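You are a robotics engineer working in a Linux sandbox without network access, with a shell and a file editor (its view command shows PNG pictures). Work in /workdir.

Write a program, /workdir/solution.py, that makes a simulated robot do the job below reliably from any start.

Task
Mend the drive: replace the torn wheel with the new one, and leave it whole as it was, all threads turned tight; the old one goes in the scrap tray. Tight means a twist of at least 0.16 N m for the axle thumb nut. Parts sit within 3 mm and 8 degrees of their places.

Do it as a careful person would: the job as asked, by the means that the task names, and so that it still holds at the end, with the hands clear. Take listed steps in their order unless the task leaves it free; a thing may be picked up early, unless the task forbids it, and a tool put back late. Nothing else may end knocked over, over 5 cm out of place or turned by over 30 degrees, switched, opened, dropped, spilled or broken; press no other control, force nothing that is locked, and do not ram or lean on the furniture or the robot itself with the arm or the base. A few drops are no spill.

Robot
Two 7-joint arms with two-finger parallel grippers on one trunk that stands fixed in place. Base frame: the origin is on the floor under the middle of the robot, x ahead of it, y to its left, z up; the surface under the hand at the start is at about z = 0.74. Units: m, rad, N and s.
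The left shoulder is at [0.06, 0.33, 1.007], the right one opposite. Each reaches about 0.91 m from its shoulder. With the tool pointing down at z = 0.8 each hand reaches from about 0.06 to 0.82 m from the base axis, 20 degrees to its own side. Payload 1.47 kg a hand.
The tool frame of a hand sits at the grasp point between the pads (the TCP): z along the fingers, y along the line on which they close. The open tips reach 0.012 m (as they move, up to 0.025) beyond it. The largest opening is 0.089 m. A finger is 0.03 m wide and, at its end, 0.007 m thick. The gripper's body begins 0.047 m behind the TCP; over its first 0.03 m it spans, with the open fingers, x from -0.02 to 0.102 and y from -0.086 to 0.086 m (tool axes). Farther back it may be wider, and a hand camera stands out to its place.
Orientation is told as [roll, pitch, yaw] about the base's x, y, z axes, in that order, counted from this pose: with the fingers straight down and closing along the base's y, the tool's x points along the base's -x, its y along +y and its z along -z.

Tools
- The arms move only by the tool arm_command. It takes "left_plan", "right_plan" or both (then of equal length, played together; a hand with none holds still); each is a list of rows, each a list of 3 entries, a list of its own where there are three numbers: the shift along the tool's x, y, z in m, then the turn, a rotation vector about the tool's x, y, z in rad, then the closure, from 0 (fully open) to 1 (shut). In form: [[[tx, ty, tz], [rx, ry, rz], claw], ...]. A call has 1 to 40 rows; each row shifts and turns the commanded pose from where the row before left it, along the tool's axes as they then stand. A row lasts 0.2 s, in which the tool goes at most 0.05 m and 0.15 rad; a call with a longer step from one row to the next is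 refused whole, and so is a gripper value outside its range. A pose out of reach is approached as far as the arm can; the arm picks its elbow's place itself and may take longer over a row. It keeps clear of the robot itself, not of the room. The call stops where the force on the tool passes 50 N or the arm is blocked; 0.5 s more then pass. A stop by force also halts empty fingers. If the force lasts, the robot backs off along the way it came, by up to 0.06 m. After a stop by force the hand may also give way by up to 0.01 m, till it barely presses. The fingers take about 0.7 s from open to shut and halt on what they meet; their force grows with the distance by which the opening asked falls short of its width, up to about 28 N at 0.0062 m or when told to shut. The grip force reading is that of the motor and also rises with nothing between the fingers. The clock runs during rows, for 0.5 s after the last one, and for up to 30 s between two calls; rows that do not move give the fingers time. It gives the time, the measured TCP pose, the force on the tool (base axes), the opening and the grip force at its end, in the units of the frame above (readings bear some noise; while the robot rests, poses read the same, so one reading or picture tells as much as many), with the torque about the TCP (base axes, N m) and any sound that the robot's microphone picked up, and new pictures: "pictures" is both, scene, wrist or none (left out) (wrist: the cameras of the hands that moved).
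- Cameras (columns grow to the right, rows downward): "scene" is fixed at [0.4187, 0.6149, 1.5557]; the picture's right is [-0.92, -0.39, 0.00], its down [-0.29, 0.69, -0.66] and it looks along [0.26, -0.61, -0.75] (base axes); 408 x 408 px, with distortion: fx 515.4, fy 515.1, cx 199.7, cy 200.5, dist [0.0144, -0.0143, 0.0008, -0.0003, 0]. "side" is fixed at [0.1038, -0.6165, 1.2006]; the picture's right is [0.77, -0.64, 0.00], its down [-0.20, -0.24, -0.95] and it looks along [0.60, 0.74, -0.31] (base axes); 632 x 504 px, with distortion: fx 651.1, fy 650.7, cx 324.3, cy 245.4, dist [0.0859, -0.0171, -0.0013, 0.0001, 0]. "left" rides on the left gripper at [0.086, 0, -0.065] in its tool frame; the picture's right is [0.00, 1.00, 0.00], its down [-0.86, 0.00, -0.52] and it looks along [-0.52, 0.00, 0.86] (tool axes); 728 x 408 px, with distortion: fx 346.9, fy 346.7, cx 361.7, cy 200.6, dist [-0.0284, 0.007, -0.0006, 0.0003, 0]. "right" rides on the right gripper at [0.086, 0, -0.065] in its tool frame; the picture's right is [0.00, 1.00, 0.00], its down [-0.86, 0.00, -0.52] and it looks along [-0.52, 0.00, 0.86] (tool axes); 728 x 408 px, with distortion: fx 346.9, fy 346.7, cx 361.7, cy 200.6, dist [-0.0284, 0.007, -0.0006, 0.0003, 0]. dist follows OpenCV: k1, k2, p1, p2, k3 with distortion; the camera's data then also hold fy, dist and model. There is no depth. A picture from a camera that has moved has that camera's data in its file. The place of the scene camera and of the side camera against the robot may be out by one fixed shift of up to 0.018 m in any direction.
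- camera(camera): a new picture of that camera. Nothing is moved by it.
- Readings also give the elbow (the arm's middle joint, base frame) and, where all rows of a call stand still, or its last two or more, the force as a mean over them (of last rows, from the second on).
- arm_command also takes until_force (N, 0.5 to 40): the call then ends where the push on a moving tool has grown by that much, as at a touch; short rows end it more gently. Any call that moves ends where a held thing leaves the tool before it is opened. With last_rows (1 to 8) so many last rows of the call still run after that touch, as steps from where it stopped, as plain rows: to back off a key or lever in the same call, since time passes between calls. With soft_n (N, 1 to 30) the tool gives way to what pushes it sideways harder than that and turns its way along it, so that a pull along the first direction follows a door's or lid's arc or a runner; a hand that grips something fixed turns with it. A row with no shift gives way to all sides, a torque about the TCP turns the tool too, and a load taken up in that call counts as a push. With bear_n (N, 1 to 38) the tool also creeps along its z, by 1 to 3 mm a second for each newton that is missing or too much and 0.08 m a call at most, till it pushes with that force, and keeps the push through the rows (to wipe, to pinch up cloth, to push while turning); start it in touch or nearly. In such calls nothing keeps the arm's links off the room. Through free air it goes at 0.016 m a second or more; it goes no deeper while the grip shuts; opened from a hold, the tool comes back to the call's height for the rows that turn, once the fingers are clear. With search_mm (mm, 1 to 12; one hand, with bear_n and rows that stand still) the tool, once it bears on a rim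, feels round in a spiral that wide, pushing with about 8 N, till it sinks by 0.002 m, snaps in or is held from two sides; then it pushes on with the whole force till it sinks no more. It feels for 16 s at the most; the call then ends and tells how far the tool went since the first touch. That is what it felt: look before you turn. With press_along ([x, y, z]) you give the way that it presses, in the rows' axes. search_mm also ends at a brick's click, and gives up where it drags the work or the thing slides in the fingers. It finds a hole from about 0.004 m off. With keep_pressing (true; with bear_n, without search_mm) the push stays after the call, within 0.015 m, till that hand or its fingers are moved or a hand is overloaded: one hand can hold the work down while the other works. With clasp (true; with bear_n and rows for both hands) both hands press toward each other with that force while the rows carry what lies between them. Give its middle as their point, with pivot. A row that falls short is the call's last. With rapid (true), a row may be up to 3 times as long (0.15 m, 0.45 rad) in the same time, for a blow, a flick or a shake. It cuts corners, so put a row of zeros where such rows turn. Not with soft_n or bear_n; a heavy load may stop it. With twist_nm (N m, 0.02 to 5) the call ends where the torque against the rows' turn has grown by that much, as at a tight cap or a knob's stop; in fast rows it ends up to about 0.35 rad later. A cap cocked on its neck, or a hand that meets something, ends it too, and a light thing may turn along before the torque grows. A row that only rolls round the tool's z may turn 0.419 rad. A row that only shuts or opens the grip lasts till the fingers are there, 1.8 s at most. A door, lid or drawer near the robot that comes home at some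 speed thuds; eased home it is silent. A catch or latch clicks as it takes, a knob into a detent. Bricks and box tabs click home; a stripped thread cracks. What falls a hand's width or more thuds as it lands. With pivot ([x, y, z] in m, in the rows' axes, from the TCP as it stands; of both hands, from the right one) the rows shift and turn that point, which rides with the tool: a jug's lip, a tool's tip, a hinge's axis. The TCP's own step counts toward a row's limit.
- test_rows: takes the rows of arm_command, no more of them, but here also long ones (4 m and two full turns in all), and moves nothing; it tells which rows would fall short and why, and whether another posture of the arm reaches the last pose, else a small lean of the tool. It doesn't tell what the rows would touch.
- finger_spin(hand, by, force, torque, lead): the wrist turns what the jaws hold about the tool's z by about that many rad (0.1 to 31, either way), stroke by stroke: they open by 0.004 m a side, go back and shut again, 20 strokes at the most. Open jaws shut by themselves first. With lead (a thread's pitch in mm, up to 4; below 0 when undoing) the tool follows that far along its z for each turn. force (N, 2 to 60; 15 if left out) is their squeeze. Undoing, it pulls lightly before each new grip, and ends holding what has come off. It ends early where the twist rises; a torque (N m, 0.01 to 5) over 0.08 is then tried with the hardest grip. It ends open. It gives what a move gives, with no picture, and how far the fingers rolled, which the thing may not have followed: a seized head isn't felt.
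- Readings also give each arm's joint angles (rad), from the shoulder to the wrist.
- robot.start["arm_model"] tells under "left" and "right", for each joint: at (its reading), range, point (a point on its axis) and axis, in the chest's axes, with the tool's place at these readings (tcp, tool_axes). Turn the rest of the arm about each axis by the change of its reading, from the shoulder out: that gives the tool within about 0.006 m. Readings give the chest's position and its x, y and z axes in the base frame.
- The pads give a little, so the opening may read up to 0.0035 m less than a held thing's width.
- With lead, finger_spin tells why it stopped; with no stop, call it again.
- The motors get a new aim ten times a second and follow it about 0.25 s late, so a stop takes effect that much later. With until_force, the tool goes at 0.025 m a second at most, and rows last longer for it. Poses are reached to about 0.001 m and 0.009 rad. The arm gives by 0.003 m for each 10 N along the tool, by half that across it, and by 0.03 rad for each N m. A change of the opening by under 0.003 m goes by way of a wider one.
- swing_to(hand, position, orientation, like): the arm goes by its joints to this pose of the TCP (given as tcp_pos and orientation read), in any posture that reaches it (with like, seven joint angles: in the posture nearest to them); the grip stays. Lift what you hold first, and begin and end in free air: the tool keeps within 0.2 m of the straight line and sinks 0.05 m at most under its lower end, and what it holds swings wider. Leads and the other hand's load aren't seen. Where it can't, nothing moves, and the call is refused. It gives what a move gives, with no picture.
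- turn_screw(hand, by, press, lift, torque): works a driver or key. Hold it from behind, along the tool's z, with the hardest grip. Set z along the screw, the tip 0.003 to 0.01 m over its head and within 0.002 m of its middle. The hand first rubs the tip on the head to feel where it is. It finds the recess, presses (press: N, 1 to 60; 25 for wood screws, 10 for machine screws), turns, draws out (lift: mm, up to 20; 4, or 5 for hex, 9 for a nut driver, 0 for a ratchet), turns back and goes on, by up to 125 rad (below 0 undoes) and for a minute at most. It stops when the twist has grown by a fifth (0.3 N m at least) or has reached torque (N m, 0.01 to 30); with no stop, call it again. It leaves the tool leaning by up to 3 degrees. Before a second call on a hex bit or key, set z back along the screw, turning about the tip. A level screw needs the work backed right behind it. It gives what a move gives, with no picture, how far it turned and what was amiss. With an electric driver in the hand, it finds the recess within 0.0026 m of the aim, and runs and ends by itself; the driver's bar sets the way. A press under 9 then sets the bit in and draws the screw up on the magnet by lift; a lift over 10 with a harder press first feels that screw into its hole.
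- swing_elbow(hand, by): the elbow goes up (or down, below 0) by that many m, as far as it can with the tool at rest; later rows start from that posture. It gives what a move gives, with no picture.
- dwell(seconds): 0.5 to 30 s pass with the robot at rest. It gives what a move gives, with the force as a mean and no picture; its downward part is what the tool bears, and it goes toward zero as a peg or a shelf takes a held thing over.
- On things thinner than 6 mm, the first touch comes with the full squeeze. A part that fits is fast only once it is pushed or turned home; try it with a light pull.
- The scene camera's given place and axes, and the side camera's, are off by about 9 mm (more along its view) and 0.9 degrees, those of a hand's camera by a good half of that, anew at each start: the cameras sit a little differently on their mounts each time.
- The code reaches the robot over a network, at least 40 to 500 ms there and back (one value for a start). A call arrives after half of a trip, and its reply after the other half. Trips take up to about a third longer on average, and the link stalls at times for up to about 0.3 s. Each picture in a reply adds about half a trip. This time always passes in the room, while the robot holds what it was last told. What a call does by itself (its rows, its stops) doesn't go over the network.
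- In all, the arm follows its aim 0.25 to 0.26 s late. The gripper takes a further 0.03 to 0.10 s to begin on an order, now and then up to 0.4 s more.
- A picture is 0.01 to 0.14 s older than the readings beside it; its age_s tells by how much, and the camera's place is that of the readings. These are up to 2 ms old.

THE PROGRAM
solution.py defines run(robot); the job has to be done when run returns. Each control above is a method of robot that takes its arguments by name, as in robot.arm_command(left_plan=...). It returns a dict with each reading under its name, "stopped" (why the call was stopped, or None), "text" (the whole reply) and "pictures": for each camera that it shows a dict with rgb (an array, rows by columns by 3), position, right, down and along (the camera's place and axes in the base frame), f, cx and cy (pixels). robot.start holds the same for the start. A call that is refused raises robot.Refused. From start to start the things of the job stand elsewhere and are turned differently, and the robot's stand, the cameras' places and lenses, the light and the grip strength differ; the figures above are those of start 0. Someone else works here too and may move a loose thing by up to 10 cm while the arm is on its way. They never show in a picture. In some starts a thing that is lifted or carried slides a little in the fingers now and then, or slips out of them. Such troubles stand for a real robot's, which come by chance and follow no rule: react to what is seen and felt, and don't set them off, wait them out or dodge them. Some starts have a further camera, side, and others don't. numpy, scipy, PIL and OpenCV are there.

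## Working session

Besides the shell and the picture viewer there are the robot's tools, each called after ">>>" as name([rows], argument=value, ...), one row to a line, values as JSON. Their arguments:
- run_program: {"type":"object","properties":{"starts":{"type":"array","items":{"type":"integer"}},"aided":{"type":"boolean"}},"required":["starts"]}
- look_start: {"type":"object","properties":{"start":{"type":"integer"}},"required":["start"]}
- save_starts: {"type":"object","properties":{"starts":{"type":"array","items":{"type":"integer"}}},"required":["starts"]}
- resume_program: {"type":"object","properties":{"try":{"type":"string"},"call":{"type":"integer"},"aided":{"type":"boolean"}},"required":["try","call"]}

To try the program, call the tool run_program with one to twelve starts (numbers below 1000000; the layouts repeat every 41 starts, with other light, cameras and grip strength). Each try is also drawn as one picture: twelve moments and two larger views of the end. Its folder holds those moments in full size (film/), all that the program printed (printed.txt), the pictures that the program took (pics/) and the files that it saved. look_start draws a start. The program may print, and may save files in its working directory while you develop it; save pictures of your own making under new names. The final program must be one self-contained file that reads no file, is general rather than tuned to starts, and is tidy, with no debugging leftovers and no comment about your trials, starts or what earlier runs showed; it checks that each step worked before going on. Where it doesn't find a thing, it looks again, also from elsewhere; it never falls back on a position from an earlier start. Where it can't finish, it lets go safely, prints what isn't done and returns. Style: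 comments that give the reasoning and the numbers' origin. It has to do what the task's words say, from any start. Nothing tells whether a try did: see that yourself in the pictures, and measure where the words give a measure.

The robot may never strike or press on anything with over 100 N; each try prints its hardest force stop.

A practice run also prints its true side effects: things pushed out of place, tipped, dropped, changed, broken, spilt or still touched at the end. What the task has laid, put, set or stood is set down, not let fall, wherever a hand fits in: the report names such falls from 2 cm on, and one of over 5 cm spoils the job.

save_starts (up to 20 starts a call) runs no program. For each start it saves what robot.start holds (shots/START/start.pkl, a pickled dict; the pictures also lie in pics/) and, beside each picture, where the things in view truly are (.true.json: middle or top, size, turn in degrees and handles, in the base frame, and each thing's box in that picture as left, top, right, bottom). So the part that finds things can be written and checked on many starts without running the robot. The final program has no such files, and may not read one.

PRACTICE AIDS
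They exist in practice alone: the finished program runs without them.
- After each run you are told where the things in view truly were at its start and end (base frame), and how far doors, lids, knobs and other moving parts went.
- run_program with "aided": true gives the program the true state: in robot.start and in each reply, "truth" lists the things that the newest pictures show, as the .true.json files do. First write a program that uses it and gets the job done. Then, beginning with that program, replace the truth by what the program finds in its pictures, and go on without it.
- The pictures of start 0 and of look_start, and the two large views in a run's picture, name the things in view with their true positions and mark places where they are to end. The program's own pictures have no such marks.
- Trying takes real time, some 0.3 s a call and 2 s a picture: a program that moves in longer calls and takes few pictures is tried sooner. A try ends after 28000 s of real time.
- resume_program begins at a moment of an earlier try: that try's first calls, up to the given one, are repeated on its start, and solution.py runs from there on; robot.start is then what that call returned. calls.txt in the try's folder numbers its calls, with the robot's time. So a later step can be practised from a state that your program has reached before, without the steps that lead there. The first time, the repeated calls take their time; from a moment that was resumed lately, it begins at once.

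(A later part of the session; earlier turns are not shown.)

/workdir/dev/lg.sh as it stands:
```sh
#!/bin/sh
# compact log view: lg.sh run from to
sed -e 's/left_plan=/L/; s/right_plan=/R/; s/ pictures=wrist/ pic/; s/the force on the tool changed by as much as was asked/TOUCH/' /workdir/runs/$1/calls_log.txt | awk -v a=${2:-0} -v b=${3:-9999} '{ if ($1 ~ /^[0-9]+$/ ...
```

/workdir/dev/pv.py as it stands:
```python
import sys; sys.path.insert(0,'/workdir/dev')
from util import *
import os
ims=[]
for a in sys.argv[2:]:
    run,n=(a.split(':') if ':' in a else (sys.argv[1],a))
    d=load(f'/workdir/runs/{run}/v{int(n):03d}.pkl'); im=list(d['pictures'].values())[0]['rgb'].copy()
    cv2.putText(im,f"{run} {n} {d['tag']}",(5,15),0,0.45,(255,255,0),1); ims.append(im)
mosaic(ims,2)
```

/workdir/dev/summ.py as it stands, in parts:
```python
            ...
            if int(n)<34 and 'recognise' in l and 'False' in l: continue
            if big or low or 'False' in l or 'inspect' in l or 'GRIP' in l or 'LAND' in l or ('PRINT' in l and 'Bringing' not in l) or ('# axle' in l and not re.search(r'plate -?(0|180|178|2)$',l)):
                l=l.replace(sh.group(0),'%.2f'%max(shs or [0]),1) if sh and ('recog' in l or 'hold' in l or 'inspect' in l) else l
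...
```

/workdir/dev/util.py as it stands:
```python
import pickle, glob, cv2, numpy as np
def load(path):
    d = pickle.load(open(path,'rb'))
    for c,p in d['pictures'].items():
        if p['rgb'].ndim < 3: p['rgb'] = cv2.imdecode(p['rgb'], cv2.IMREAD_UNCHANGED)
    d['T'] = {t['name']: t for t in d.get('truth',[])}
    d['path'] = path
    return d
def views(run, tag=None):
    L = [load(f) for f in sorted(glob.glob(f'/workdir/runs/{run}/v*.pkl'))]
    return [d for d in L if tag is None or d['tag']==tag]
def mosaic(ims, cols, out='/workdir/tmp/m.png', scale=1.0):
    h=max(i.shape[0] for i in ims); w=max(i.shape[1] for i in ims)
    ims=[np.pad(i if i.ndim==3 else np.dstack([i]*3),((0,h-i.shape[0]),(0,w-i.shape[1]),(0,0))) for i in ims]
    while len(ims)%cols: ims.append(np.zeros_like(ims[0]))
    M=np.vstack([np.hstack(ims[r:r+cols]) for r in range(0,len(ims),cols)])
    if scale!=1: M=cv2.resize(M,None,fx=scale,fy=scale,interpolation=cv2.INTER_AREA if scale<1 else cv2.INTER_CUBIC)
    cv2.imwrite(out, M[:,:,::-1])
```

```bash
cd /workdir/dev; python3 summ.py 018
```

```text
== 018_start41
   23 axle [0.5656 0.0199 0.838 ] -30.039291219921797 err [ 0.6 -0.1 0. ] yaw -0.0 tilt 0 truth [0.565, 0.02, 0.809] tilt 0 plate 90
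   45 PRINT Trying again: INJECTED drop of the nut at r 0.136.
   55 inspect nut True 0.86 [ 0.5174 -0.0878 0.74 ] err [-0.6 0.2 0. ] tilt 0 truth [0.518, -0.088, 0.748] tilt 0
140 449.7 deliver/slip_on/sink  L5 bear_n=8 search_mm=4 [0.5642, 0.0198, 0.8512] [-0.003, 0.007, 0.005] F [-0.5, 0.0, 0.8] w 0.0447 | stopped in row 5 (left hand): it sank and bears again, o
162 485.2 deliver/slip_on/sink  L5 bear_n=8 search_mm=4 [0.5658, 0.0203, 0.871] [0.007, 0.007, 0.53] F [0.6, 0.4, 0.8] w 0.0313 | stopped in row 5 (left hand): it sank and bears again, or is
   183 PRINT The drive is mended and its nut is tight.
== 018_start42
   23 axle [ 0.5649 -0.1296 0.838 ] -29.954173629505643 err [-0.1 0.4 0. ] tilt 0 truth [0.565, -0.13, 0.809] tilt 0 plate 90
   45 PRINT Trying again: INJECTED drop of the nut at r 0.128.
   53 inspect nut True 0.82 [ 0.524 -0.2201 0.7557] err [-0.9 0.1 -0.3] tilt 90 truth [0.53, -0.214, 0.756] tilt 90
   62 GRIP nut lean 2 rel 90 a 11 d 2.7
   68 LAND nut tip 90 lean 2
   80 inspect nut True 0.79 [ 0.4898 -0.0199 0.7556] err [ 0.1 -0. -0.2] tilt 89 truth [0.491, -0.012, 0.756] tilt 90
   92 GRIP nut lean 30 rel 60 a -0 d 2.0
   97 hold nut 0.46 [ -7.8 0.1 -30.7] rel 60.1 err [ 0.8 2.6 -1.2] tilt 39 truth [0.551, -0.266, 0.895] tilt 39
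   97 LAND nut tip 40 lean 20
   109 inspect nut True 0.89 [ 0.5486 -0.2759 0.74 ] err [-0.4 0.1 0. ] tilt 0 truth [0.549, -0.276, 0.748] tilt 0
165 539.0 deliver/slip_on/sink  R5 bear_n=8 search_mm=4 [0.5646, -0.1297, 0.8409] [0.005, -0.017, -1.049] F [5.0, -8.2, 7.0] w 0.0297 | 
166 539.8 slip_on/sink/feel  R1 until_force=10 [0.565, -0.1298, 0.8407] [0.0, -0.003, -1.047] F [4.8, -7.5, 6.8] w 0.0297  | 
167 540.6 sink/measure_hold/look  R1 pictures=wrist [0.565, -0.1298, 0.8407] [0.0, -0.003, -1.047] F [6.5, -6.2, 6.5] w 0.0297  | 
   197 recognise nut False 0.00 {'centre': [0.469, -0.335, 0.748], 'tilt': 0}
   197 PRINT Trying again: the nut is not where it was.
   206 inspect nut True 0.87 [ 0.4686 -0.335 0.74 ] err [-0.4 0. 0. ] tilt 0 truth [0.469, -0.335, 0.748] tilt 0
   240 PRINT The drive is mended and its nut is tight.
== 018_start43
   23 axle [0.6142 0.0695 0.838 ] -29.997831147870077 err [-0.8 -0.5 0. ] tilt 0 truth [0.615, 0.07, 0.809] tilt 0 plate 90
   25 recognise scrap tray True 0.59 [0.5569 0.2586 0.74 ] err [1.9 1.6 0.5] yaw -0.3 tilt 0 truth [0.555, 0.257, 0.752] tilt 0
   46 PRINT Trying again: INJECTED drop of the nut at r 0.151.
   57 inspect nut True 0.84 [0.5064 0.0019 0.7557] err [-0.8 -0.7 -0.3] tilt 89 truth [0.515, 0.004, 0.756] tilt 90
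   69 GRIP nut lean 21 rel 70 a -1 d 4.8
   74 hold nut 0.31 [ -9.7 0.3 -25.3] rel 70.4 err [ 0.1 1.5 -1.5] tilt 40 truth [0.473, 0.066, 0.9] tilt 39
   74 LAND nut tip 40 lean 30
   86 inspect nut True 0.83 [0.4685 0.0617 0.74 ] err [-0.5 -0.3 0. ] tilt 0 truth [0.469, 0.062, 0.748] tilt 0
185 540.8 deliver/slip_on/sink  L5 bear_n=8 search_mm=4 [0.6151, 0.07, 0.8722] [-0.002, 0.009, 0.347] F [0.4, 0.5, 0.1] w 0.0309 | stopped in row 5 (left hand): it sank and bears again, or i
   207 PRINT The drive is mended and its nut is tight.
== 018_start44
   23 axle [0.6152 0.02 0.838 ] -29.8357191288605 err [0.2 0. 0. ] yaw 0.2 tilt 0 truth [0.615, 0.02, 0.809] tilt 0 plate 90
   25 recognise scrap tray True 0.97 [0.5534 0.2825 0.74 ] err [1.4 5.5 0.5] yaw 0.8 tilt 0 truth [0.552, 0.277, 0.752] tilt 0
   44 PRINT Trying again: INJECTED drop of the nut at r 0.118.
   54 inspect nut False 0.19 {'centre': [0.452, 0.163, 0.748], 'tilt': 0}
   65 inspect nut True 0.85 [0.4521 0.1635 0.74 ] err [0.1 0.5 0. ] tilt 0 truth [0.452, 0.163, 0.748] tilt 0
123 461.2 deliver/slip_on/sink  L5 bear_n=8 search_mm=4 [0.614, 0.0192, 0.8393] [-0.002, -0.026, 0.513] F [-5.0, 1.7, 10.9] w 0.0343 | 
124 462.1 slip_on/sink/feel  L1 until_force=10 [0.6145, 0.0194, 0.8392] [0.0, 0.0, 0.515] F [-5.3, 2.8, 10.8] w 0.0343  | 
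125 462.9 sink/measure_hold/look  L1 pictures=wrist [0.6145, 0.0194, 0.8392] [0.0, 0.0, 0.515] F [-5.4, 2.7, 11.5] w 0.0343  | 
   184 PRINT The drive is mended and its nut is tight.
== 018_start45
   23 axle [ 0.6152 -0.1293 0.838 ] -29.9624725148248 err [0.2 0.7 0. ] tilt 0 truth [0.615, -0.13, 0.809] tilt 0 plate 90
   46 PRINT Trying again: INJECTED drop of the nut at r 0.011.
   54 inspect nut False 0.49 {'centre': [0.637, -0.094, 0.786], 'tilt': 68}
   64 inspect nut True 0.68 [ 0.6411 -0.087 0.7829] err [ 0.4 0.6 -0.1] tilt 68 truth [0.637, -0.094, 0.786] tilt 68
   91 inspect nut True 0.64 [ 0.6413 -0.0869 0.7831] err [ 0.6 0.6 -0. ] tilt 69 truth [0.637, -0.094, 0.786] tilt 68
   118 inspect nut True 0.80 [ 0.6503 -0.0477 0.7558] err [ 0.4 0.9 -0.3] tilt 90 truth [0.642, -0.048, 0.756] tilt 90
   118 PRINT Stopped: the nut cannot be got at.
   119 PRINT Not done: put the new wheel on; put the disc on; put the nut on; turn the nut tight.
== 018_start46
   23 axle [ 0.5646 -0.08 0.838 ] -29.80242419823922 err [-0.4 0. 0. ] yaw 0.2 tilt 0 truth [0.565, -0.08, 0.809] tilt 0 plate 90
   46 PRINT Trying again: INJECTED drop of the nut at r 0.081.
   54 inspect nut True 0.87 [ 0.4567 -0.1781 0.74 ] err [-0.3 -0.1 0. ] tilt 0 truth [0.457, -0.178, 0.748] tilt 0
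   174 PRINT The drive is mended and its nut is tight.
== 018_start47
   23 axle [ 0.5648 -0.1295 0.838 ] -29.801006707191945 err [-0.2 0.5 0. ] yaw 0.2 tilt 0 truth [0.565, -0.13, 0.809] tilt 0 plate 90
   50 PRINT Trying again: INJECTED drop of the nut at r 0.110.
   58 inspect nut True 0.91 [ 0.4873 -0.1728 0.74 ] err [0.3 0.2 0. ] tilt 0 truth [0.487, -0.173, 0.748] tilt 0
   101 PRINT Trying again: the new wheel has moved.
   157 GRIP nut lean 0 rel 0 a 6 d 8.0
   209 PRINT The drive is mended and its nut is tight.
== 018_start48
   23 axle [ 0.5647 -0.03 0.838 ] -30.004789989461116 err [-0.3 0. 0. ] yaw -0.0 tilt 0 truth [0.565, -0.03, 0.809] tilt 0 plate 92
   44 PRINT Trying again: INJECTED drop of the nut at r 0.112.
   52 inspect nut True 0.87 [ 0.4655 -0.0976 0.74 ] err [-0.5 0.4 0. ] tilt 0 truth [0.466, -0.098, 0.748] tilt 0
   170 PRINT The drive is mended and its nut is tight.
```

```bash
cd /workdir/dev; sed -i 's/plate -?(0|180|178|2)\$/plate -?(88|90|92)$/' summ.py; ./lg.sh 018_start41 132 142 200 | sed 's/ Tz.*|/ |/' ; echo; ./lg.sh 018_start41 155 164 200| sed 's/ Tz.*|/ |/'; echo; ./lg.sh 018_start44 116 127 200| sed 's/ Tz.*|/ |/'; python3 pv.py 018_start45 112 116
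```

```text
132 438.9 slip_on/settle/move  L6 [0.5627, 0.0197, 0.8841] [-0.005, -0.001, 0.005] F [0.6, -0.8, -0.4] | 
133 440.1 slip_on/settle/move  L3 [0.5627, 0.0197, 0.884] [-0.005, -0.001, 0.005] F [0.3, -0.2, -1.3] | 
134 440.9 slip_on/measure_hold/look  L1 pic [0.5627, 0.0197, 0.884] [-0.005, -0.001, 0.005] F [0.6, -0.6, 0.9] | 
      # hold disc [0.76] [  1.8  -0.3 -26.3] rel 0.3 err [ 0.5 -0.7 -0.3] yaw 0.0 tilt 0 truth [0.564, 0.02, 0.864] tilt 0
135 442.2 slip_on/settle/move  L3 [0.5636, 0.0203, 0.8837] [-0.011, 0.005, 0.005] F [0.1, 0.3, -0.2] | 
136 443.4 slip_on/sink/feel  L3 until_force=4 [0.5627, 0.0208, 0.8739] [-0.005, -0.002, 0.005] F [1.1, 0.5, 0.1] | 
137 444.8 slip_on/sink/feel  L4 until_force=4 [0.5648, 0.0187, 0.8614] [-0.005, -0.002, 0.005] F [0.7, -0.5, -0.9] | 
138 445.9 slip_on/sink/feel  L4 until_force=4 [0.5643, 0.0194, 0.8605] [-0.004, -0.002, 0.005] F [-0.1, 0.3, -0.3] | stopped in row 3 (left hand): TOUCH; the
139 446.7 sink/measure_hold/look  L1 pic [0.5645, 0.019, 0.8608] [0.0, 0.01, 0.006] F [-0.4, 0.1, -0.9] | 
      # hold disc [0.76] [  2.2  -0.5 -25.8] rel 0.3 err [ 1.5 -0.5 -1.1] yaw 0.0 tilt 1 truth [0.565, 0.019, 0.842] tilt 0
140 449.7 deliver/slip_on/sink  L5 bear_n=8 search_mm=4 [0.5642, 0.0198, 0.8512] [-0.003, 0.007, 0.005] F [-0.5, 0.0, 0.8] Tz 0.01 w 0.0447 j237 0.532 0.15 -2.534 {'the left tool went since the first 
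141 450.6 slip_on/sink/feel  L1 until_force=10 [0.5646, 0.0196, 0.8513] [-0.004, 0.0, 0.005] F [-0.3, -0.2, 0.4] | 
142 451.4 sink/measure_hold/look  L1 pic [0.5646, 0.0196, 0.8513] [-0.004, 0.0, 0.005] F [-0.7, -0.2, 0.3] | 
      # hold disc [0.73] [  1.7  -0.2 -25.9] rel 0.3 err [ 1.3 -0.7 -0.6] yaw 0.0 tilt 0 truth [0.565, 0.02, 0.832] tilt 0

155 475.3 deliver/travel/move  L11 [0.5666, 0.0194, 0.9198] [0.0, 0.0, 0.52] F [-0.1, 0.0, -0.6] | 
156 476.1 deliver/measure_hold/look  L1 pic [0.5666, 0.0193, 0.9198] [-0.001, 0.0, 0.52] F [0.4, 0.7, -0.1] | 
      # hold nut [0.94] [ -0.2  -0.5 -25.9] rel 0.5 err [ 0.6 -0.3 -0.1] yaw 0.0 tilt 1 truth [0.566, 0.019, 0.902] tilt 1
157 478.0 slip_on/settle/move  L6 [0.565, 0.0218, 0.8819] [0.009, 0.01, 0.531] F [-0.8, 0.3, -0.8] | 
158 479.1 slip_on/settle/move  L3 [0.566, 0.0202, 0.8831] [0.0, 0.009, 0.522] F [-1.1, -0.4, -0.1] | 
159 479.9 slip_on/measure_hold/look  L1 pic [0.566, 0.0201, 0.883] [0.0, 0.009, 0.522] F [0.4, 0.0, 0.2] | 
      # hold nut [0.9] [ -0.3  -0.5 -26.3] rel 0.9 err [ 0.7 -0.6 -0.3] yaw 0.0 tilt 1 truth [0.565, 0.02, 0.865] tilt 1
160 481.5 slip_on/sink/feel  L3 until_force=4 [0.5672, 0.0201, 0.8762] [0.009, 0.011, 0.531] F [-0.8, 0.0, -1.0] | stopped in row 3 (left hand): TOUCH; the co
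161 482.3 sink/measure_hold/look  L1 pic [0.5673, 0.02, 0.8763] [0.009, 0.011, 0.531] F [-0.9, 0.0, 0.2] | 
      # hold nut [0.9] [ -0.2  -0.6 -25.9] rel 1.1 err [ 1.1 -0.6 -0.6] yaw 0.0 tilt 0 truth [0.566, 0.02, 0.859] tilt 1
162 485.2 deliver/slip_on/sink  L5 bear_n=8 search_mm=4 [0.5658, 0.0203, 0.871] [0.007, 0.007, 0.53] F [0.6, 0.4, 0.8] Tz -0.01 w 0.0313 j237 0.511 0.091 -2.033 {'the left tool went since the first to
163 486.0 slip_on/sink/feel  L1 until_force=10 [0.5659, 0.0204, 0.871] [0.009, 0.014, 0.531] F [0.0, -1.0, 0.0] | 
164 486.8 sink/measure_hold/look  L1 pic [0.566, 0.0204, 0.871] [0.009, 0.019, 0.522] F [-2.2, -0.8, 0.4] | 
      # hold nut [0.91] [ -0.4  -0.7 -25.5] rel 1.6 err [ 0.4 -0.4 -0.5] yaw 0.0 tilt 0 truth [0.565, 0.02, 0.854] tilt 0

116 435.0 slip_on/settle/move  L4 [0.6149, 0.0206, 0.9047] [0.002, 0.005, 0.515] F [-0.2, 0.5, -1.8] | 
117 435.9 slip_on/measure_hold/look  L1 pic [0.6149, 0.0207, 0.9053] [0.002, 0.005, 0.515] F [-0.4, -0.3, -2.1] | 
      # hold new wheel [0.78] [  0.7  -0.3 -48. ] rel 0.4 err [ 0.3 -0.3  0.3] yaw 0.1 tilt 0 truth [0.615, 0.021, 0.874] tilt 1
118 437.4 slip_on/sink/feel  L3 until_force=4 [0.6146, 0.0194, 0.8951] [0.002, 0.005, 0.515] F [-0.3, 0.0, -0.9] | 
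119 439.1 slip_on/sink/feel  L5 until_force=4 [0.6151, 0.02, 0.8759] [0.004, 0.006, 0.524] F [-0.2, 0.3, -1.1] | 
120 440.8 slip_on/sink/feel  L5 until_force=4 [0.6149, 0.0201, 0.8571] [-0.005, 0.009, 0.517] F [0.1, 0.2, -1.8] | 
121 442.6 slip_on/sink/feel  L6 until_force=4 [0.6151, 0.0203, 0.8428] [-0.005, 0.012, 0.517] F [-1.4, -1.5, -2.5] | stopped in row 6 (left hand): TOUCH; the c
122 443.5 sink/measure_hold/look  L1 pic [0.6152, 0.02, 0.8429] [0.0, 0.007, 0.515] F [-2.6, 0.1, -1.5] | 
      # hold new wheel [0.84] [  0.3  -0.4 -47.9] rel 0.1 err [ 0.4 -0.3 -0. ] yaw 0.2 tilt 0 truth [0.615, 0.02, 0.812] tilt 1
123 461.2 deliver/slip_on/sink  L5 bear_n=8 search_mm=4 [0.614, 0.0192, 0.8393] [-0.002, -0.026, 0.513] F [-5.0, 1.7, 10.9] Tz 0.02 w 0.0343 j237 0.688 0.169 -2.023 {'the left tool went since the firs
124 462.1 slip_on/sink/feel  L1 until_force=10 [0.6145, 0.0194, 0.8392] [0.0, 0.0, 0.515] F [-5.3, 2.8, 10.8] | 
125 462.9 sink/measure_hold/look  L1 pic [0.6145, 0.0194, 0.8392] [0.0, 0.0, 0.515] F [-5.4, 2.7, 11.5] | 
      # hold new wheel [0.83] [  0.8  -0.4 -47.1] rel 0.2 err [ 0.3 -0.6  0.1] yaw -0.2 tilt 0 truth [0.615, 0.02, 0.809] tilt 0
126 465.3 slip_on/release/work_fingers  L2 [0.6148, 0.0197, 0.8393] [0.0, 0.0, 0.516] F [-0.2, 0.3, -0.1] | 
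127 467.4 release/rise/move  L7 [0.6137, 0.0187, 0.9102] [0.009, 0.003, 0.517] F [-0.8, 0.2, -0.3] | 
```

View /workdir/tmp/m.png

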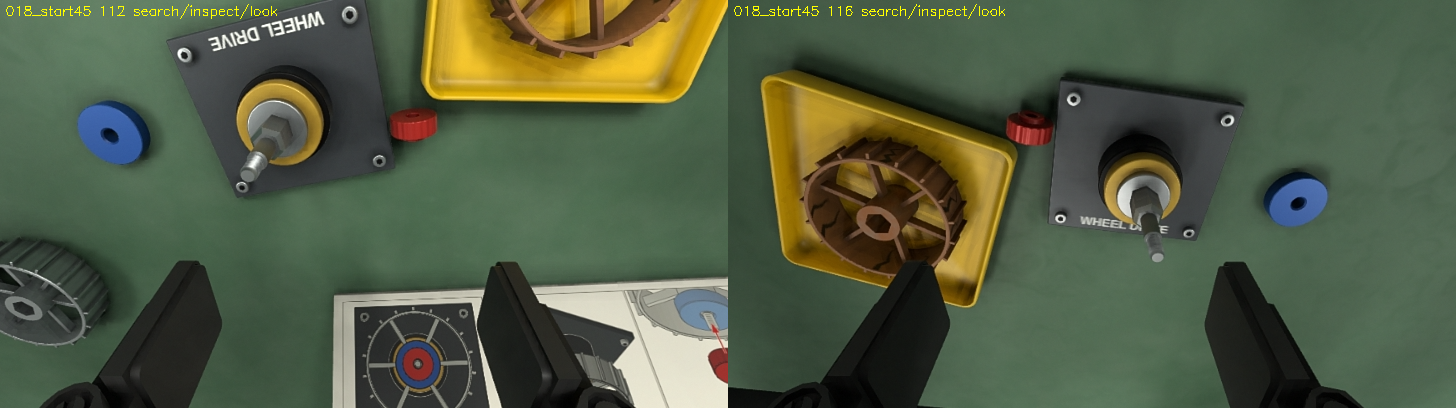

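```bash
cd /workdir; ls; ls dev; wc -l dev/*.py
```

```text
dev
pics
runs
shots
solution.py
start0
tmp
build.sh
d1.py
d2.py
d3.py
d4.py
d5.py
devtail.py
drops.py
e1.py
e2.py
e3.py
e4.py
e5.py
e6.py
e7.py
e8.py
e9.py
ed.py
head.py
inject.py
lg.sh
lib.py
p1_motion.py
p2_view.py
p3_model.py
p3_model_old.py
p4_job_old.py
p4_plan.py
p5_job.py
plan1.py
pv.py
rec.py
summ.py
t1.py
t10.py
t11.py
t12.py
t13.py
t2.py
t20.py
t21.py
t3.py
t4.py
t5.py
t6.py
t7.py
t8.py
t9.py
util.py
v1
    14 dev/d1.py
    20 dev/d2.py
    12 dev/d3.py
     6 dev/d4.py
    13 dev/d5.py
    70 dev/devtail.py
    12 dev/drops.py
    18 dev/e1.py
    24 dev/e2.py
    61 dev/e3.py
    60 dev/e4.py
    18 dev/e5.py
    55 dev/e6.py
    28 dev/e7.py
    50 dev/e8.py
    24 dev/e9.py
     7 dev/ed.py
     8 dev/head.py
    21 dev/inject.py
    57 dev/lib.py
   282 dev/p1_motion.py
   106 dev/p2_view.py
   482 dev/p3_model.py
   116 dev/p3_model_old.py
   518 dev/p4_job_old.py
   292 dev/p4_plan.py
   478 dev/p5_job.py
     2 dev/plan1.py
     9 dev/pv.py
    26 dev/rec.py
    18 dev/summ.py
    29 dev/t1.py
    28 dev/t10.py
    21 dev/t11.py
    19 dev/t12.py
    37 dev/t13.py
    41 dev/t2.py
    33 dev/t20.py
    34 dev/t21.py
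    24 dev/t3.py
    15 dev/t4.py
    13 dev/t5.py
     6 dev/t6.py
    20 dev/t7.py
    16 dev/t8.py
     9 dev/t9.py
    18 dev/util.py
  3270 total
```

```bash
cd /workdir/dev; cat head.py p1_motion.py p2_view.py
```

```text
import functools
import itertools

import cv2
import numpy as np
from scipy.optimize import least_squares
from scipy.spatial.transform import Rotation

UP = np.array([0.0, 0.0, 1.0])
TOOL_DOWN = np.diag([-1.0, 1.0, -1.0])   # the tool's axes at orientation [0, 0, 0]

# The arm, from robot.start["arm_model"]: upper arm 0.298 m and forearm 0.351 m, of which 2 mm
# stay unused so that the elbow is never quite straight; the last axis stands 0.076 m out from
# the wrist, and the TCP lies 0.247 m along it.
WRIST_REACH, WRIST_OFFSET, WRIST_TO_TCP = 0.647, 0.076, 0.247
# The last joint ends where the camera points back at the shoulder. "Twist" is the hand's turn
# from there; 0.5 rad at both ends allows for the joint's dead zone and the elbow's swing.
TWIST_MIN, TWIST_MAX = 0.5, 2 * np.pi - 0.5
OPENING_MAX = 0.089


class Trouble(Exception):
    """A step did not work and cannot be mended where it was noticed."""


class Setback(Trouble):
    """A try failed and another may work; `lost` is a part that has to be found again first."""

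    def __init__(self, message, lost=None):
        super().__init__(message)
        self.lost = lost


def vec(xy, z):
    return np.array([xy[0], xy[1], z], float)


def wrap(angle, period=2 * np.pi):
    return (angle + period / 2) % period - period / 2


def apart(a, b):
    """The level distance between two places."""
    return np.linalg.norm(a[..., :2] - b[..., :2], axis=-1)


def unit(vectors):
    return vectors / np.maximum(np.linalg.norm(vectors, axis=-1, keepdims=True), 1e-9)


def turn(rotvec):
    return Rotation.from_rotvec(np.reshape(rotvec, (-1, 3))).as_matrix().reshape(*np.shape(rotvec), 3)


def lean_of(axis):
    """The shortest rotation vector that takes the vertical to this axis."""
    return unit(np.cross(UP, axis)) * np.arccos(np.clip(axis[..., 2:], -1, 1))


def tip_length(opening):
    """How far the fingertips reach beyond the TCP; they swing on arcs (felt on the table)."""
    return np.interp(opening, [0.0, 0.03, 0.046, 0.055, 0.07, 0.089],
                     [0.025, 0.025, 0.0236, 0.0221, 0.0189, 0.0126])


class Pose:
    """A place and an attitude, or a whole array of them.

    The attitude is a matrix, or a turn about the vertical and then a lean about a level line."""

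    def __init__(self, p, yaw=0.0, lean=(0.0, 0.0, 0.0), R=None):
        if R is None:
            R = turn(lean) @ turn(np.multiply.outer(yaw, UP))
        shape = np.broadcast_shapes(np.shape(p)[:-1], R.shape[:-2])
        self.p = np.broadcast_to(np.asarray(p, float), (*shape, 3))
        self.R = np.broadcast_to(R, (*shape, 3, 3))

    def __getitem__(self, which):
        return Pose(self.p[which], R=self.R[which])

    def __matmul__(self, other):
        return Pose(self.p + (self.R @ other.p[..., None])[..., 0], R=self.R @ other.R)

    def inverse(self):
        return Pose(-(self.p[..., None, :] @ self.R)[..., 0, :], R=np.swapaxes(self.R, -1, -2))

    def place(self, points):
        turned = points @ np.swapaxes(self.R, -1, -2)
        return turned + (self.p if points.ndim == 1 else self.p[..., None, :])

    def lowest(self, points):
        return (self.R[..., 2, :] @ points.T).min(-1) + self.p[..., 2]

    def moved(self, shift):
        return Pose(self.p + shift, R=self.R)

    def at_height(self, z):
        return Pose(vec(self.p, z), R=self.R)

    def turned(self, angle):
        """Turned about its own axis."""
        return self @ Pose(np.zeros(3), angle)

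    def angle_to(self, other):
        return np.arccos(np.clip((np.sum(self.R * other.R, (-2, -1)) - 1) / 2, -1, 1))

    @property
    def axis(self):
        return self.R[..., 2]

    @property
    def yaw(self):
        return np.arctan2(self.R[..., 1, 0] - self.R[..., 0, 1], self.R[..., 0, 0] + self.R[..., 1, 1])

    @property
    def own_lean(self):
        return turn(-UP * self.yaw) @ lean_of(self.axis)

    @property
    def tilt(self):
        return np.arccos(np.clip(self.axis[..., 2], -1, 1))


class Hand:
    """One arm. Its poses have z up along the tool's back, so that Pose(p) points straight down."""

    def __init__(self, robot, side):
        self.robot, self.side = robot, side
        self.sign = 1.0 if side == "left" else -1.0
        start = robot.start
        self.shoulder = (np.array(start["chest position"]) + np.array(start["chest axes"]).T
                         @ np.array(start["arm_model"][side]["point"][0]))
        self.reply = start
        self.closure = 0.0
        self.mount = np.zeros(6)   # the camera's shift and turn on its mount, in its own axes
        self.part, self.hold = None, None   # what it holds, and that part's pose in the hand
        self.cruise = 0.92   # the height of the TCP at which it travels
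        self.home = self.posed([0.50, self.sign * 0.50, 1.0], 0.8)

    def read(self, name):
        return self.reply[f"{self.side}_{name}"]

    @property
    def opening(self):
        return self.read("gripper_width")

    @property
    def pose(self):
        return Pose(self.read("tcp_pos"),
                    R=Rotation.from_euler("xyz", self.read("orientation")).as_matrix())

    @property
    def part_pose(self):
        return self.pose @ self.hold

    def bringing(self, goal):
        """The hand's pose that has the held part at the goal."""
        return goal @ self.hold.inverse()

    def bearing(self, p):
        return np.arctan2(p[..., 1] - self.shoulder[1], p[..., 0] - self.shoulder[0])

    def twist_of(self, pose):
        return (self.sign * (pose.yaw - self.bearing(pose.p))) % (2 * np.pi)

    @property
    def twist(self):
        """Near the last joint's end only its reading tells on which side of it the hand is."""
        joint = self.read("joint angles")[6] + np.pi
        return joint + wrap(self.twist_of(self.pose) - joint)

    def posed(self, p, twist, outward=0.0):
        """The pose at p with this twist, the fingers leaning away from the shoulder."""
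        bearing = self.bearing(np.array(p))
        return Pose(p, bearing + self.sign * twist,
                    outward * np.array([np.sin(bearing), -np.cos(bearing), 0.0]))

    def spare_reach(self, pose):
        flange = pose.p + WRIST_TO_TCP * pose.axis - self.shoulder
        along = np.sum(flange * pose.axis, -1)
        across = np.linalg.norm(np.cross(flange, pose.axis), axis=-1)
        return WRIST_REACH - np.hypot(along, across - WRIST_OFFSET)

    def over(self, pose):
        """The pose at the cruising height, drawn toward the shoulder if the reach demands it."""
        pose = pose.at_height(max(self.cruise, pose.p[2]))
        back = vec(self.shoulder - pose.p, 0.0) / apart(self.shoulder, pose.p)
        while self.spare_reach(pose) < 0.002:
            pose = pose.moved(0.002 * back)
        return pose

    def command(self, rows, **options):
        """Plays rows in calls of 40; returns why they were stopped, or None."""
        for first in range(0, len(rows), 40):
            self.reply = self.robot.arm_command(**{f"{self.side}_plan": rows[first:first + 40]},
                                                **options)
            if self.reply["stopped"]:
                break
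        # The opening reads up to 0.0035 m less than a held part's width.
        if self.part and self.opening < self.part.grip_width - 0.006:
            part, self.part = self.part, None
            self.work_fingers(part.grip_width)   # they may have shut on the stud
            raise Setback(f"the {part.name} slipped out of the fingers", part)
        return self.reply["stopped"]

    def rows_through(self, goals, step):
        """Rows from the measured pose through the goals, never across the last joint's end."""
        last, twist, rows = self.pose, self.twist, []
        for goal in goals:
            origin, goal_twist = last, self.twist_of(goal)
            if abs(wrap(goal_twist - twist)) < 0.2:
                goal_twist = twist + wrap(goal_twist - twist)
            swing = (abs(goal_twist - twist) + np.linalg.norm(goal.own_lean - origin.own_lean)
                     + 1.5 * abs(wrap(self.bearing(goal.p) - self.bearing(origin.p))))
            count = int(np.ceil(max(np.linalg.norm(goal.p - origin.p) / step, swing / 0.14, 1)))
            for s in np.arange(1, count + 1) / count:
                p = origin.p + s * (goal.p - origin.p)
                yaw = self.bearing(p) + self.sign * (twist + s * (goal_twist - twist))
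                # The lean turns with the hand, so that a part held aslant stays level.
                lean = origin.own_lean + s * (goal.own_lean - origin.own_lean)
                nxt = Pose(p, yaw, turn(UP * yaw) @ lean)
                axes = last.R @ TOOL_DOWN
                rotvec = Rotation.from_matrix(axes.T @ nxt.R @ TOOL_DOWN).as_rotvec()
                rows.append([(axes.T @ (nxt.p - last.p)).tolist(), rotvec.tolist(), self.closure])
                last = nxt
            twist = goal_twist
        return rows

    def still_rows(self, count):
        return [[[0.0, 0.0, 0.0], [0.0, 0.0, 0.0], self.closure]] * count

    def move(self, *goals, step=0.03, within=0.015):
        """A move through free air; the rows of rest at its end let the arm come to a stand."""
        stopped = self.command(self.rows_through(goals, step) + self.still_rows(2))
        if stopped or np.linalg.norm(self.pose.p - goals[-1].p) > within:
            raise Setback(f"the {self.side} arm did not get through ({stopped or 'it fell short'})")

    def feel(self, goal, force):
        """A slow move that ends at a touch; tells whether there was one."""
        return bool(self.command(self.rows_through([goal], 0.004), until_force=force))

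    def settle(self, goal):
        """Moves there and takes out the millimetre or so that the arm leaves."""
        for _ in range(2):
            if np.linalg.norm(self.pose.p - goal.p) > 0.001 or self.pose.angle_to(goal) > 0.014:
                self.move(goal, step=0.01)

    def rise(self):
        if self.pose.p[2] < self.cruise - 0.01:
            self.move(self.over(self.pose), step=0.02)

    def travel(self, goal, within=0.015):
        """Goes to a pose by way of the cruising height."""
        if abs(self.read("joint angles")[2]) > 1.5:
            self.retire()
        if apart(self.pose.p, goal.p) > 0.005 or self.pose.angle_to(goal) > 0.1:
            self.rise()
            if goal.p[2] < self.cruise:
                self.move(self.over(goal))
        self.move(goal, step=0.03 if goal.p[2] >= self.cruise else 0.02, within=within)

    def retire(self):
        """Goes out of the other arm's way, and into a posture far from the joints' ends.

        Rows near the trunk can leave the upper arm rolled over, which later costs reach."""
        self.rise()
        if self.pose.p[2] < self.home.p[2] - 0.02:
            self.move(self.home)
        posture = [-self.sign * self.bearing(self.home.p), 0.3, 0.0, 1.7, 0.0, 1.15,
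                   self.twist_of(self.home) - np.pi]
        if np.abs(np.array(self.read("joint angles")) - posture).max() > 0.7:
            try:
                self.reply = self.robot.swing_to(hand=self.side, position=self.home.p.tolist(),
                                                 orientation=[0.0, 0.0, self.home.yaw], like=posture)
            except self.robot.Refused:
                pass
        if apart(self.pose.p, self.home.p) > 0.02:
            self.move(self.home)

    def set_opening(self, opening):
        """Sets the opening that the next rows ask for."""
        self.closure = float(np.clip(1 - opening / OPENING_MAX, 0, 1))

    def work_fingers(self, opening):
        self.set_opening(opening)
        self.command(self.still_rows(2))

    def look(self):
        self.command(self.still_rows(1), pictures="wrist")
        return View(self.reply["pictures"][self.side], self)


def ramp(value, low, high):
    return np.clip((value - low) / (high - low), 0, 1)


def sample(image, pixels):
    """The image's values at an array of (column, row) places; 0 outside the picture."""
    flat = pixels.reshape(-1, 2).astype(np.float32)
    rows = np.resize(flat, (len(flat) // 1024 + 1, 1024, 2))   # remap takes short rows only
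    values = cv2.remap(image, rows, None, cv2.INTER_LINEAR).reshape(-1, *image.shape[2:])
    return values[:len(flat)].reshape(*pixels.shape[:-1], *image.shape[2:])


def colour_maps(rgb):
    """How much each pixel looks like each paint (0 to 1), and the picture with its cast removed.

    The green mat fills most of every picture, so it serves as the reference: the channels are
    scaled till it has its usual colour. Hues (degrees) are then about 3 for the nut, 20 for
    the torn wheel, 48 for the tray (60 if overexposed), 130 for the mat and 220 for the disc."""
    def hsv(image):
        return cv2.split(cv2.cvtColor(cv2.GaussianBlur(image, (0, 0), 0.8) / 255, cv2.COLOR_RGB2HSV))

    def hue_near(middle, sure, limit):
        return 1 - ramp(np.abs(wrap(hue - middle, 360)), sure, limit)

    hue, sat, value = hsv(rgb)
    mat = (hue > 80) & (hue < 170) & (sat > 0.14) & (value > 0.15)
    if mat.mean() > 0.03:
        rgb = rgb * (np.float32([76, 102, 80]) / np.median(rgb[mat], axis=0))
        hue, sat, value = hsv(rgb)
    lit = ramp(value, 0.05, 0.10)
    maps = {"green": hue_near(132, 32, 45) * ramp(sat, 0.11, 0.18) * lit,
            "red": hue_near(0, 9, 14) * ramp(sat, 0.35, 0.50) * lit,
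            "brown": hue_near(23, 11, 16) * ramp(sat, 0.22, 0.35) * lit,
            "yellow": hue_near(52, 12, 17) * ramp(sat, 0.50, 0.65) * ramp(value, 0.2, 0.3),
            "blue": hue_near(222, 18, 28) * ramp(sat, 0.35, 0.50) * lit,
            "grey": (1 - ramp(sat, 0.13, 0.20)) * ramp(value, 0.12, 0.18)}
    return maps, rgb


class View:
    """One picture with its camera; a hand's camera is corrected by that hand's mount."""

    def __init__(self, picture, hand=None):
        self.colour, self.rgb = colour_maps(picture["rgb"].astype(np.float32))
        self.size = np.array(self.rgb.shape[1::-1])
        self.given_place = np.array(picture["position"], float)
        axes = np.array([picture["right"], picture["down"], picture["along"]], float).T
        self.given_axes = Rotation.from_matrix(axes).as_matrix()
        self.focal = np.array([picture["f"], picture.get("fy", picture["f"])])
        self.centre = np.array([picture["cx"], picture["cy"]])
        self.dist = np.array(picture.get("dist", np.zeros(5)), float)
        self.hand = hand
        self.hand_pose, self.opening = (hand.pose, hand.opening) if hand else (None, None)
        self.set_mount(hand.mount if hand else np.zeros(6))
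        self.unhidden = np.ones(self.rgb.shape[:2], np.float32)
        for box in finger_boxes(self.opening) if hand else ():
            corners = self.hand_pose.place(np.array(list(itertools.product(*zip(*box)))))
            cv2.fillConvexPoly(self.unhidden, cv2.convexHull(np.int32(self.project(corners))), 0.0)
        if hand and hand.part:
            self.unhidden *= 1 - self.colour[hand.part.colour]

    def set_mount(self, mount):
        self.eye = self.given_place + self.given_axes @ mount[:3]
        self.axes = self.given_axes @ turn(mount[3:])

    def project(self, points):
        q = (points - self.eye) @ self.axes
        depth = np.maximum(q[..., 2], 1e-3)
        # Far outside the picture the lens formula folds back, so such points are held there.
        x, y = np.clip(q[..., 0] / depth, -1.6, 1.6), np.clip(q[..., 1] / depth, -1.6, 1.6)
        k1, k2, p1, p2, k3 = self.dist
        r2 = x * x + y * y
        radial = 1 + r2 * (k1 + r2 * (k2 + r2 * k3))
        u = x * radial + 2 * p1 * x * y + p2 * (r2 + 2 * x * x)
        v = y * radial + p1 * (r2 + 2 * y * y) + 2 * p2 * x * y
        return np.stack([u, v], -1) * self.focal + self.centre

    def paint(self, colour, points):
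        return sample(self.colour[colour], self.project(points))

    def sees(self, points):
        """Which points lie in the picture and not behind this hand's fingers."""
        pixels = self.project(points)
        seen = np.all((pixels > 3) & (pixels < self.size - 4), axis=-1)
        if self.hand:
            into_hand = self.hand_pose.inverse()
            eye = into_hand.place(self.eye)
            ray = into_hand.place(points) - eye
            ray[np.abs(ray) < 1e-9] = 1e-9
            for low, high in finger_boxes(self.opening):
                a, b = (low - eye) / ray, (high - eye) / ray
                enter, leave = np.minimum(a, b).max(-1), np.maximum(a, b).min(-1)
                seen &= (enter > leave) | (enter > 0.99) | (leave < 0)
        return seen


def finger_boxes(opening):
    """Two boxes round each finger, in the hand's axes: the 7 mm blade and the thicker root."""
    tip, inner = -tip_length(opening), opening / 2
    boxes = []
    for thickness, z in ((0.008, tip - 0.001), (0.022, tip + 0.017)):
        boxes.append((np.array([-0.016, inner, z]), np.array([0.016, inner + thickness, 0.06])))
        boxes.append((np.array([-0.016, -inner - thickness, z]), np.array([0.016, -inner, 0.06])))
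    return boxes
```

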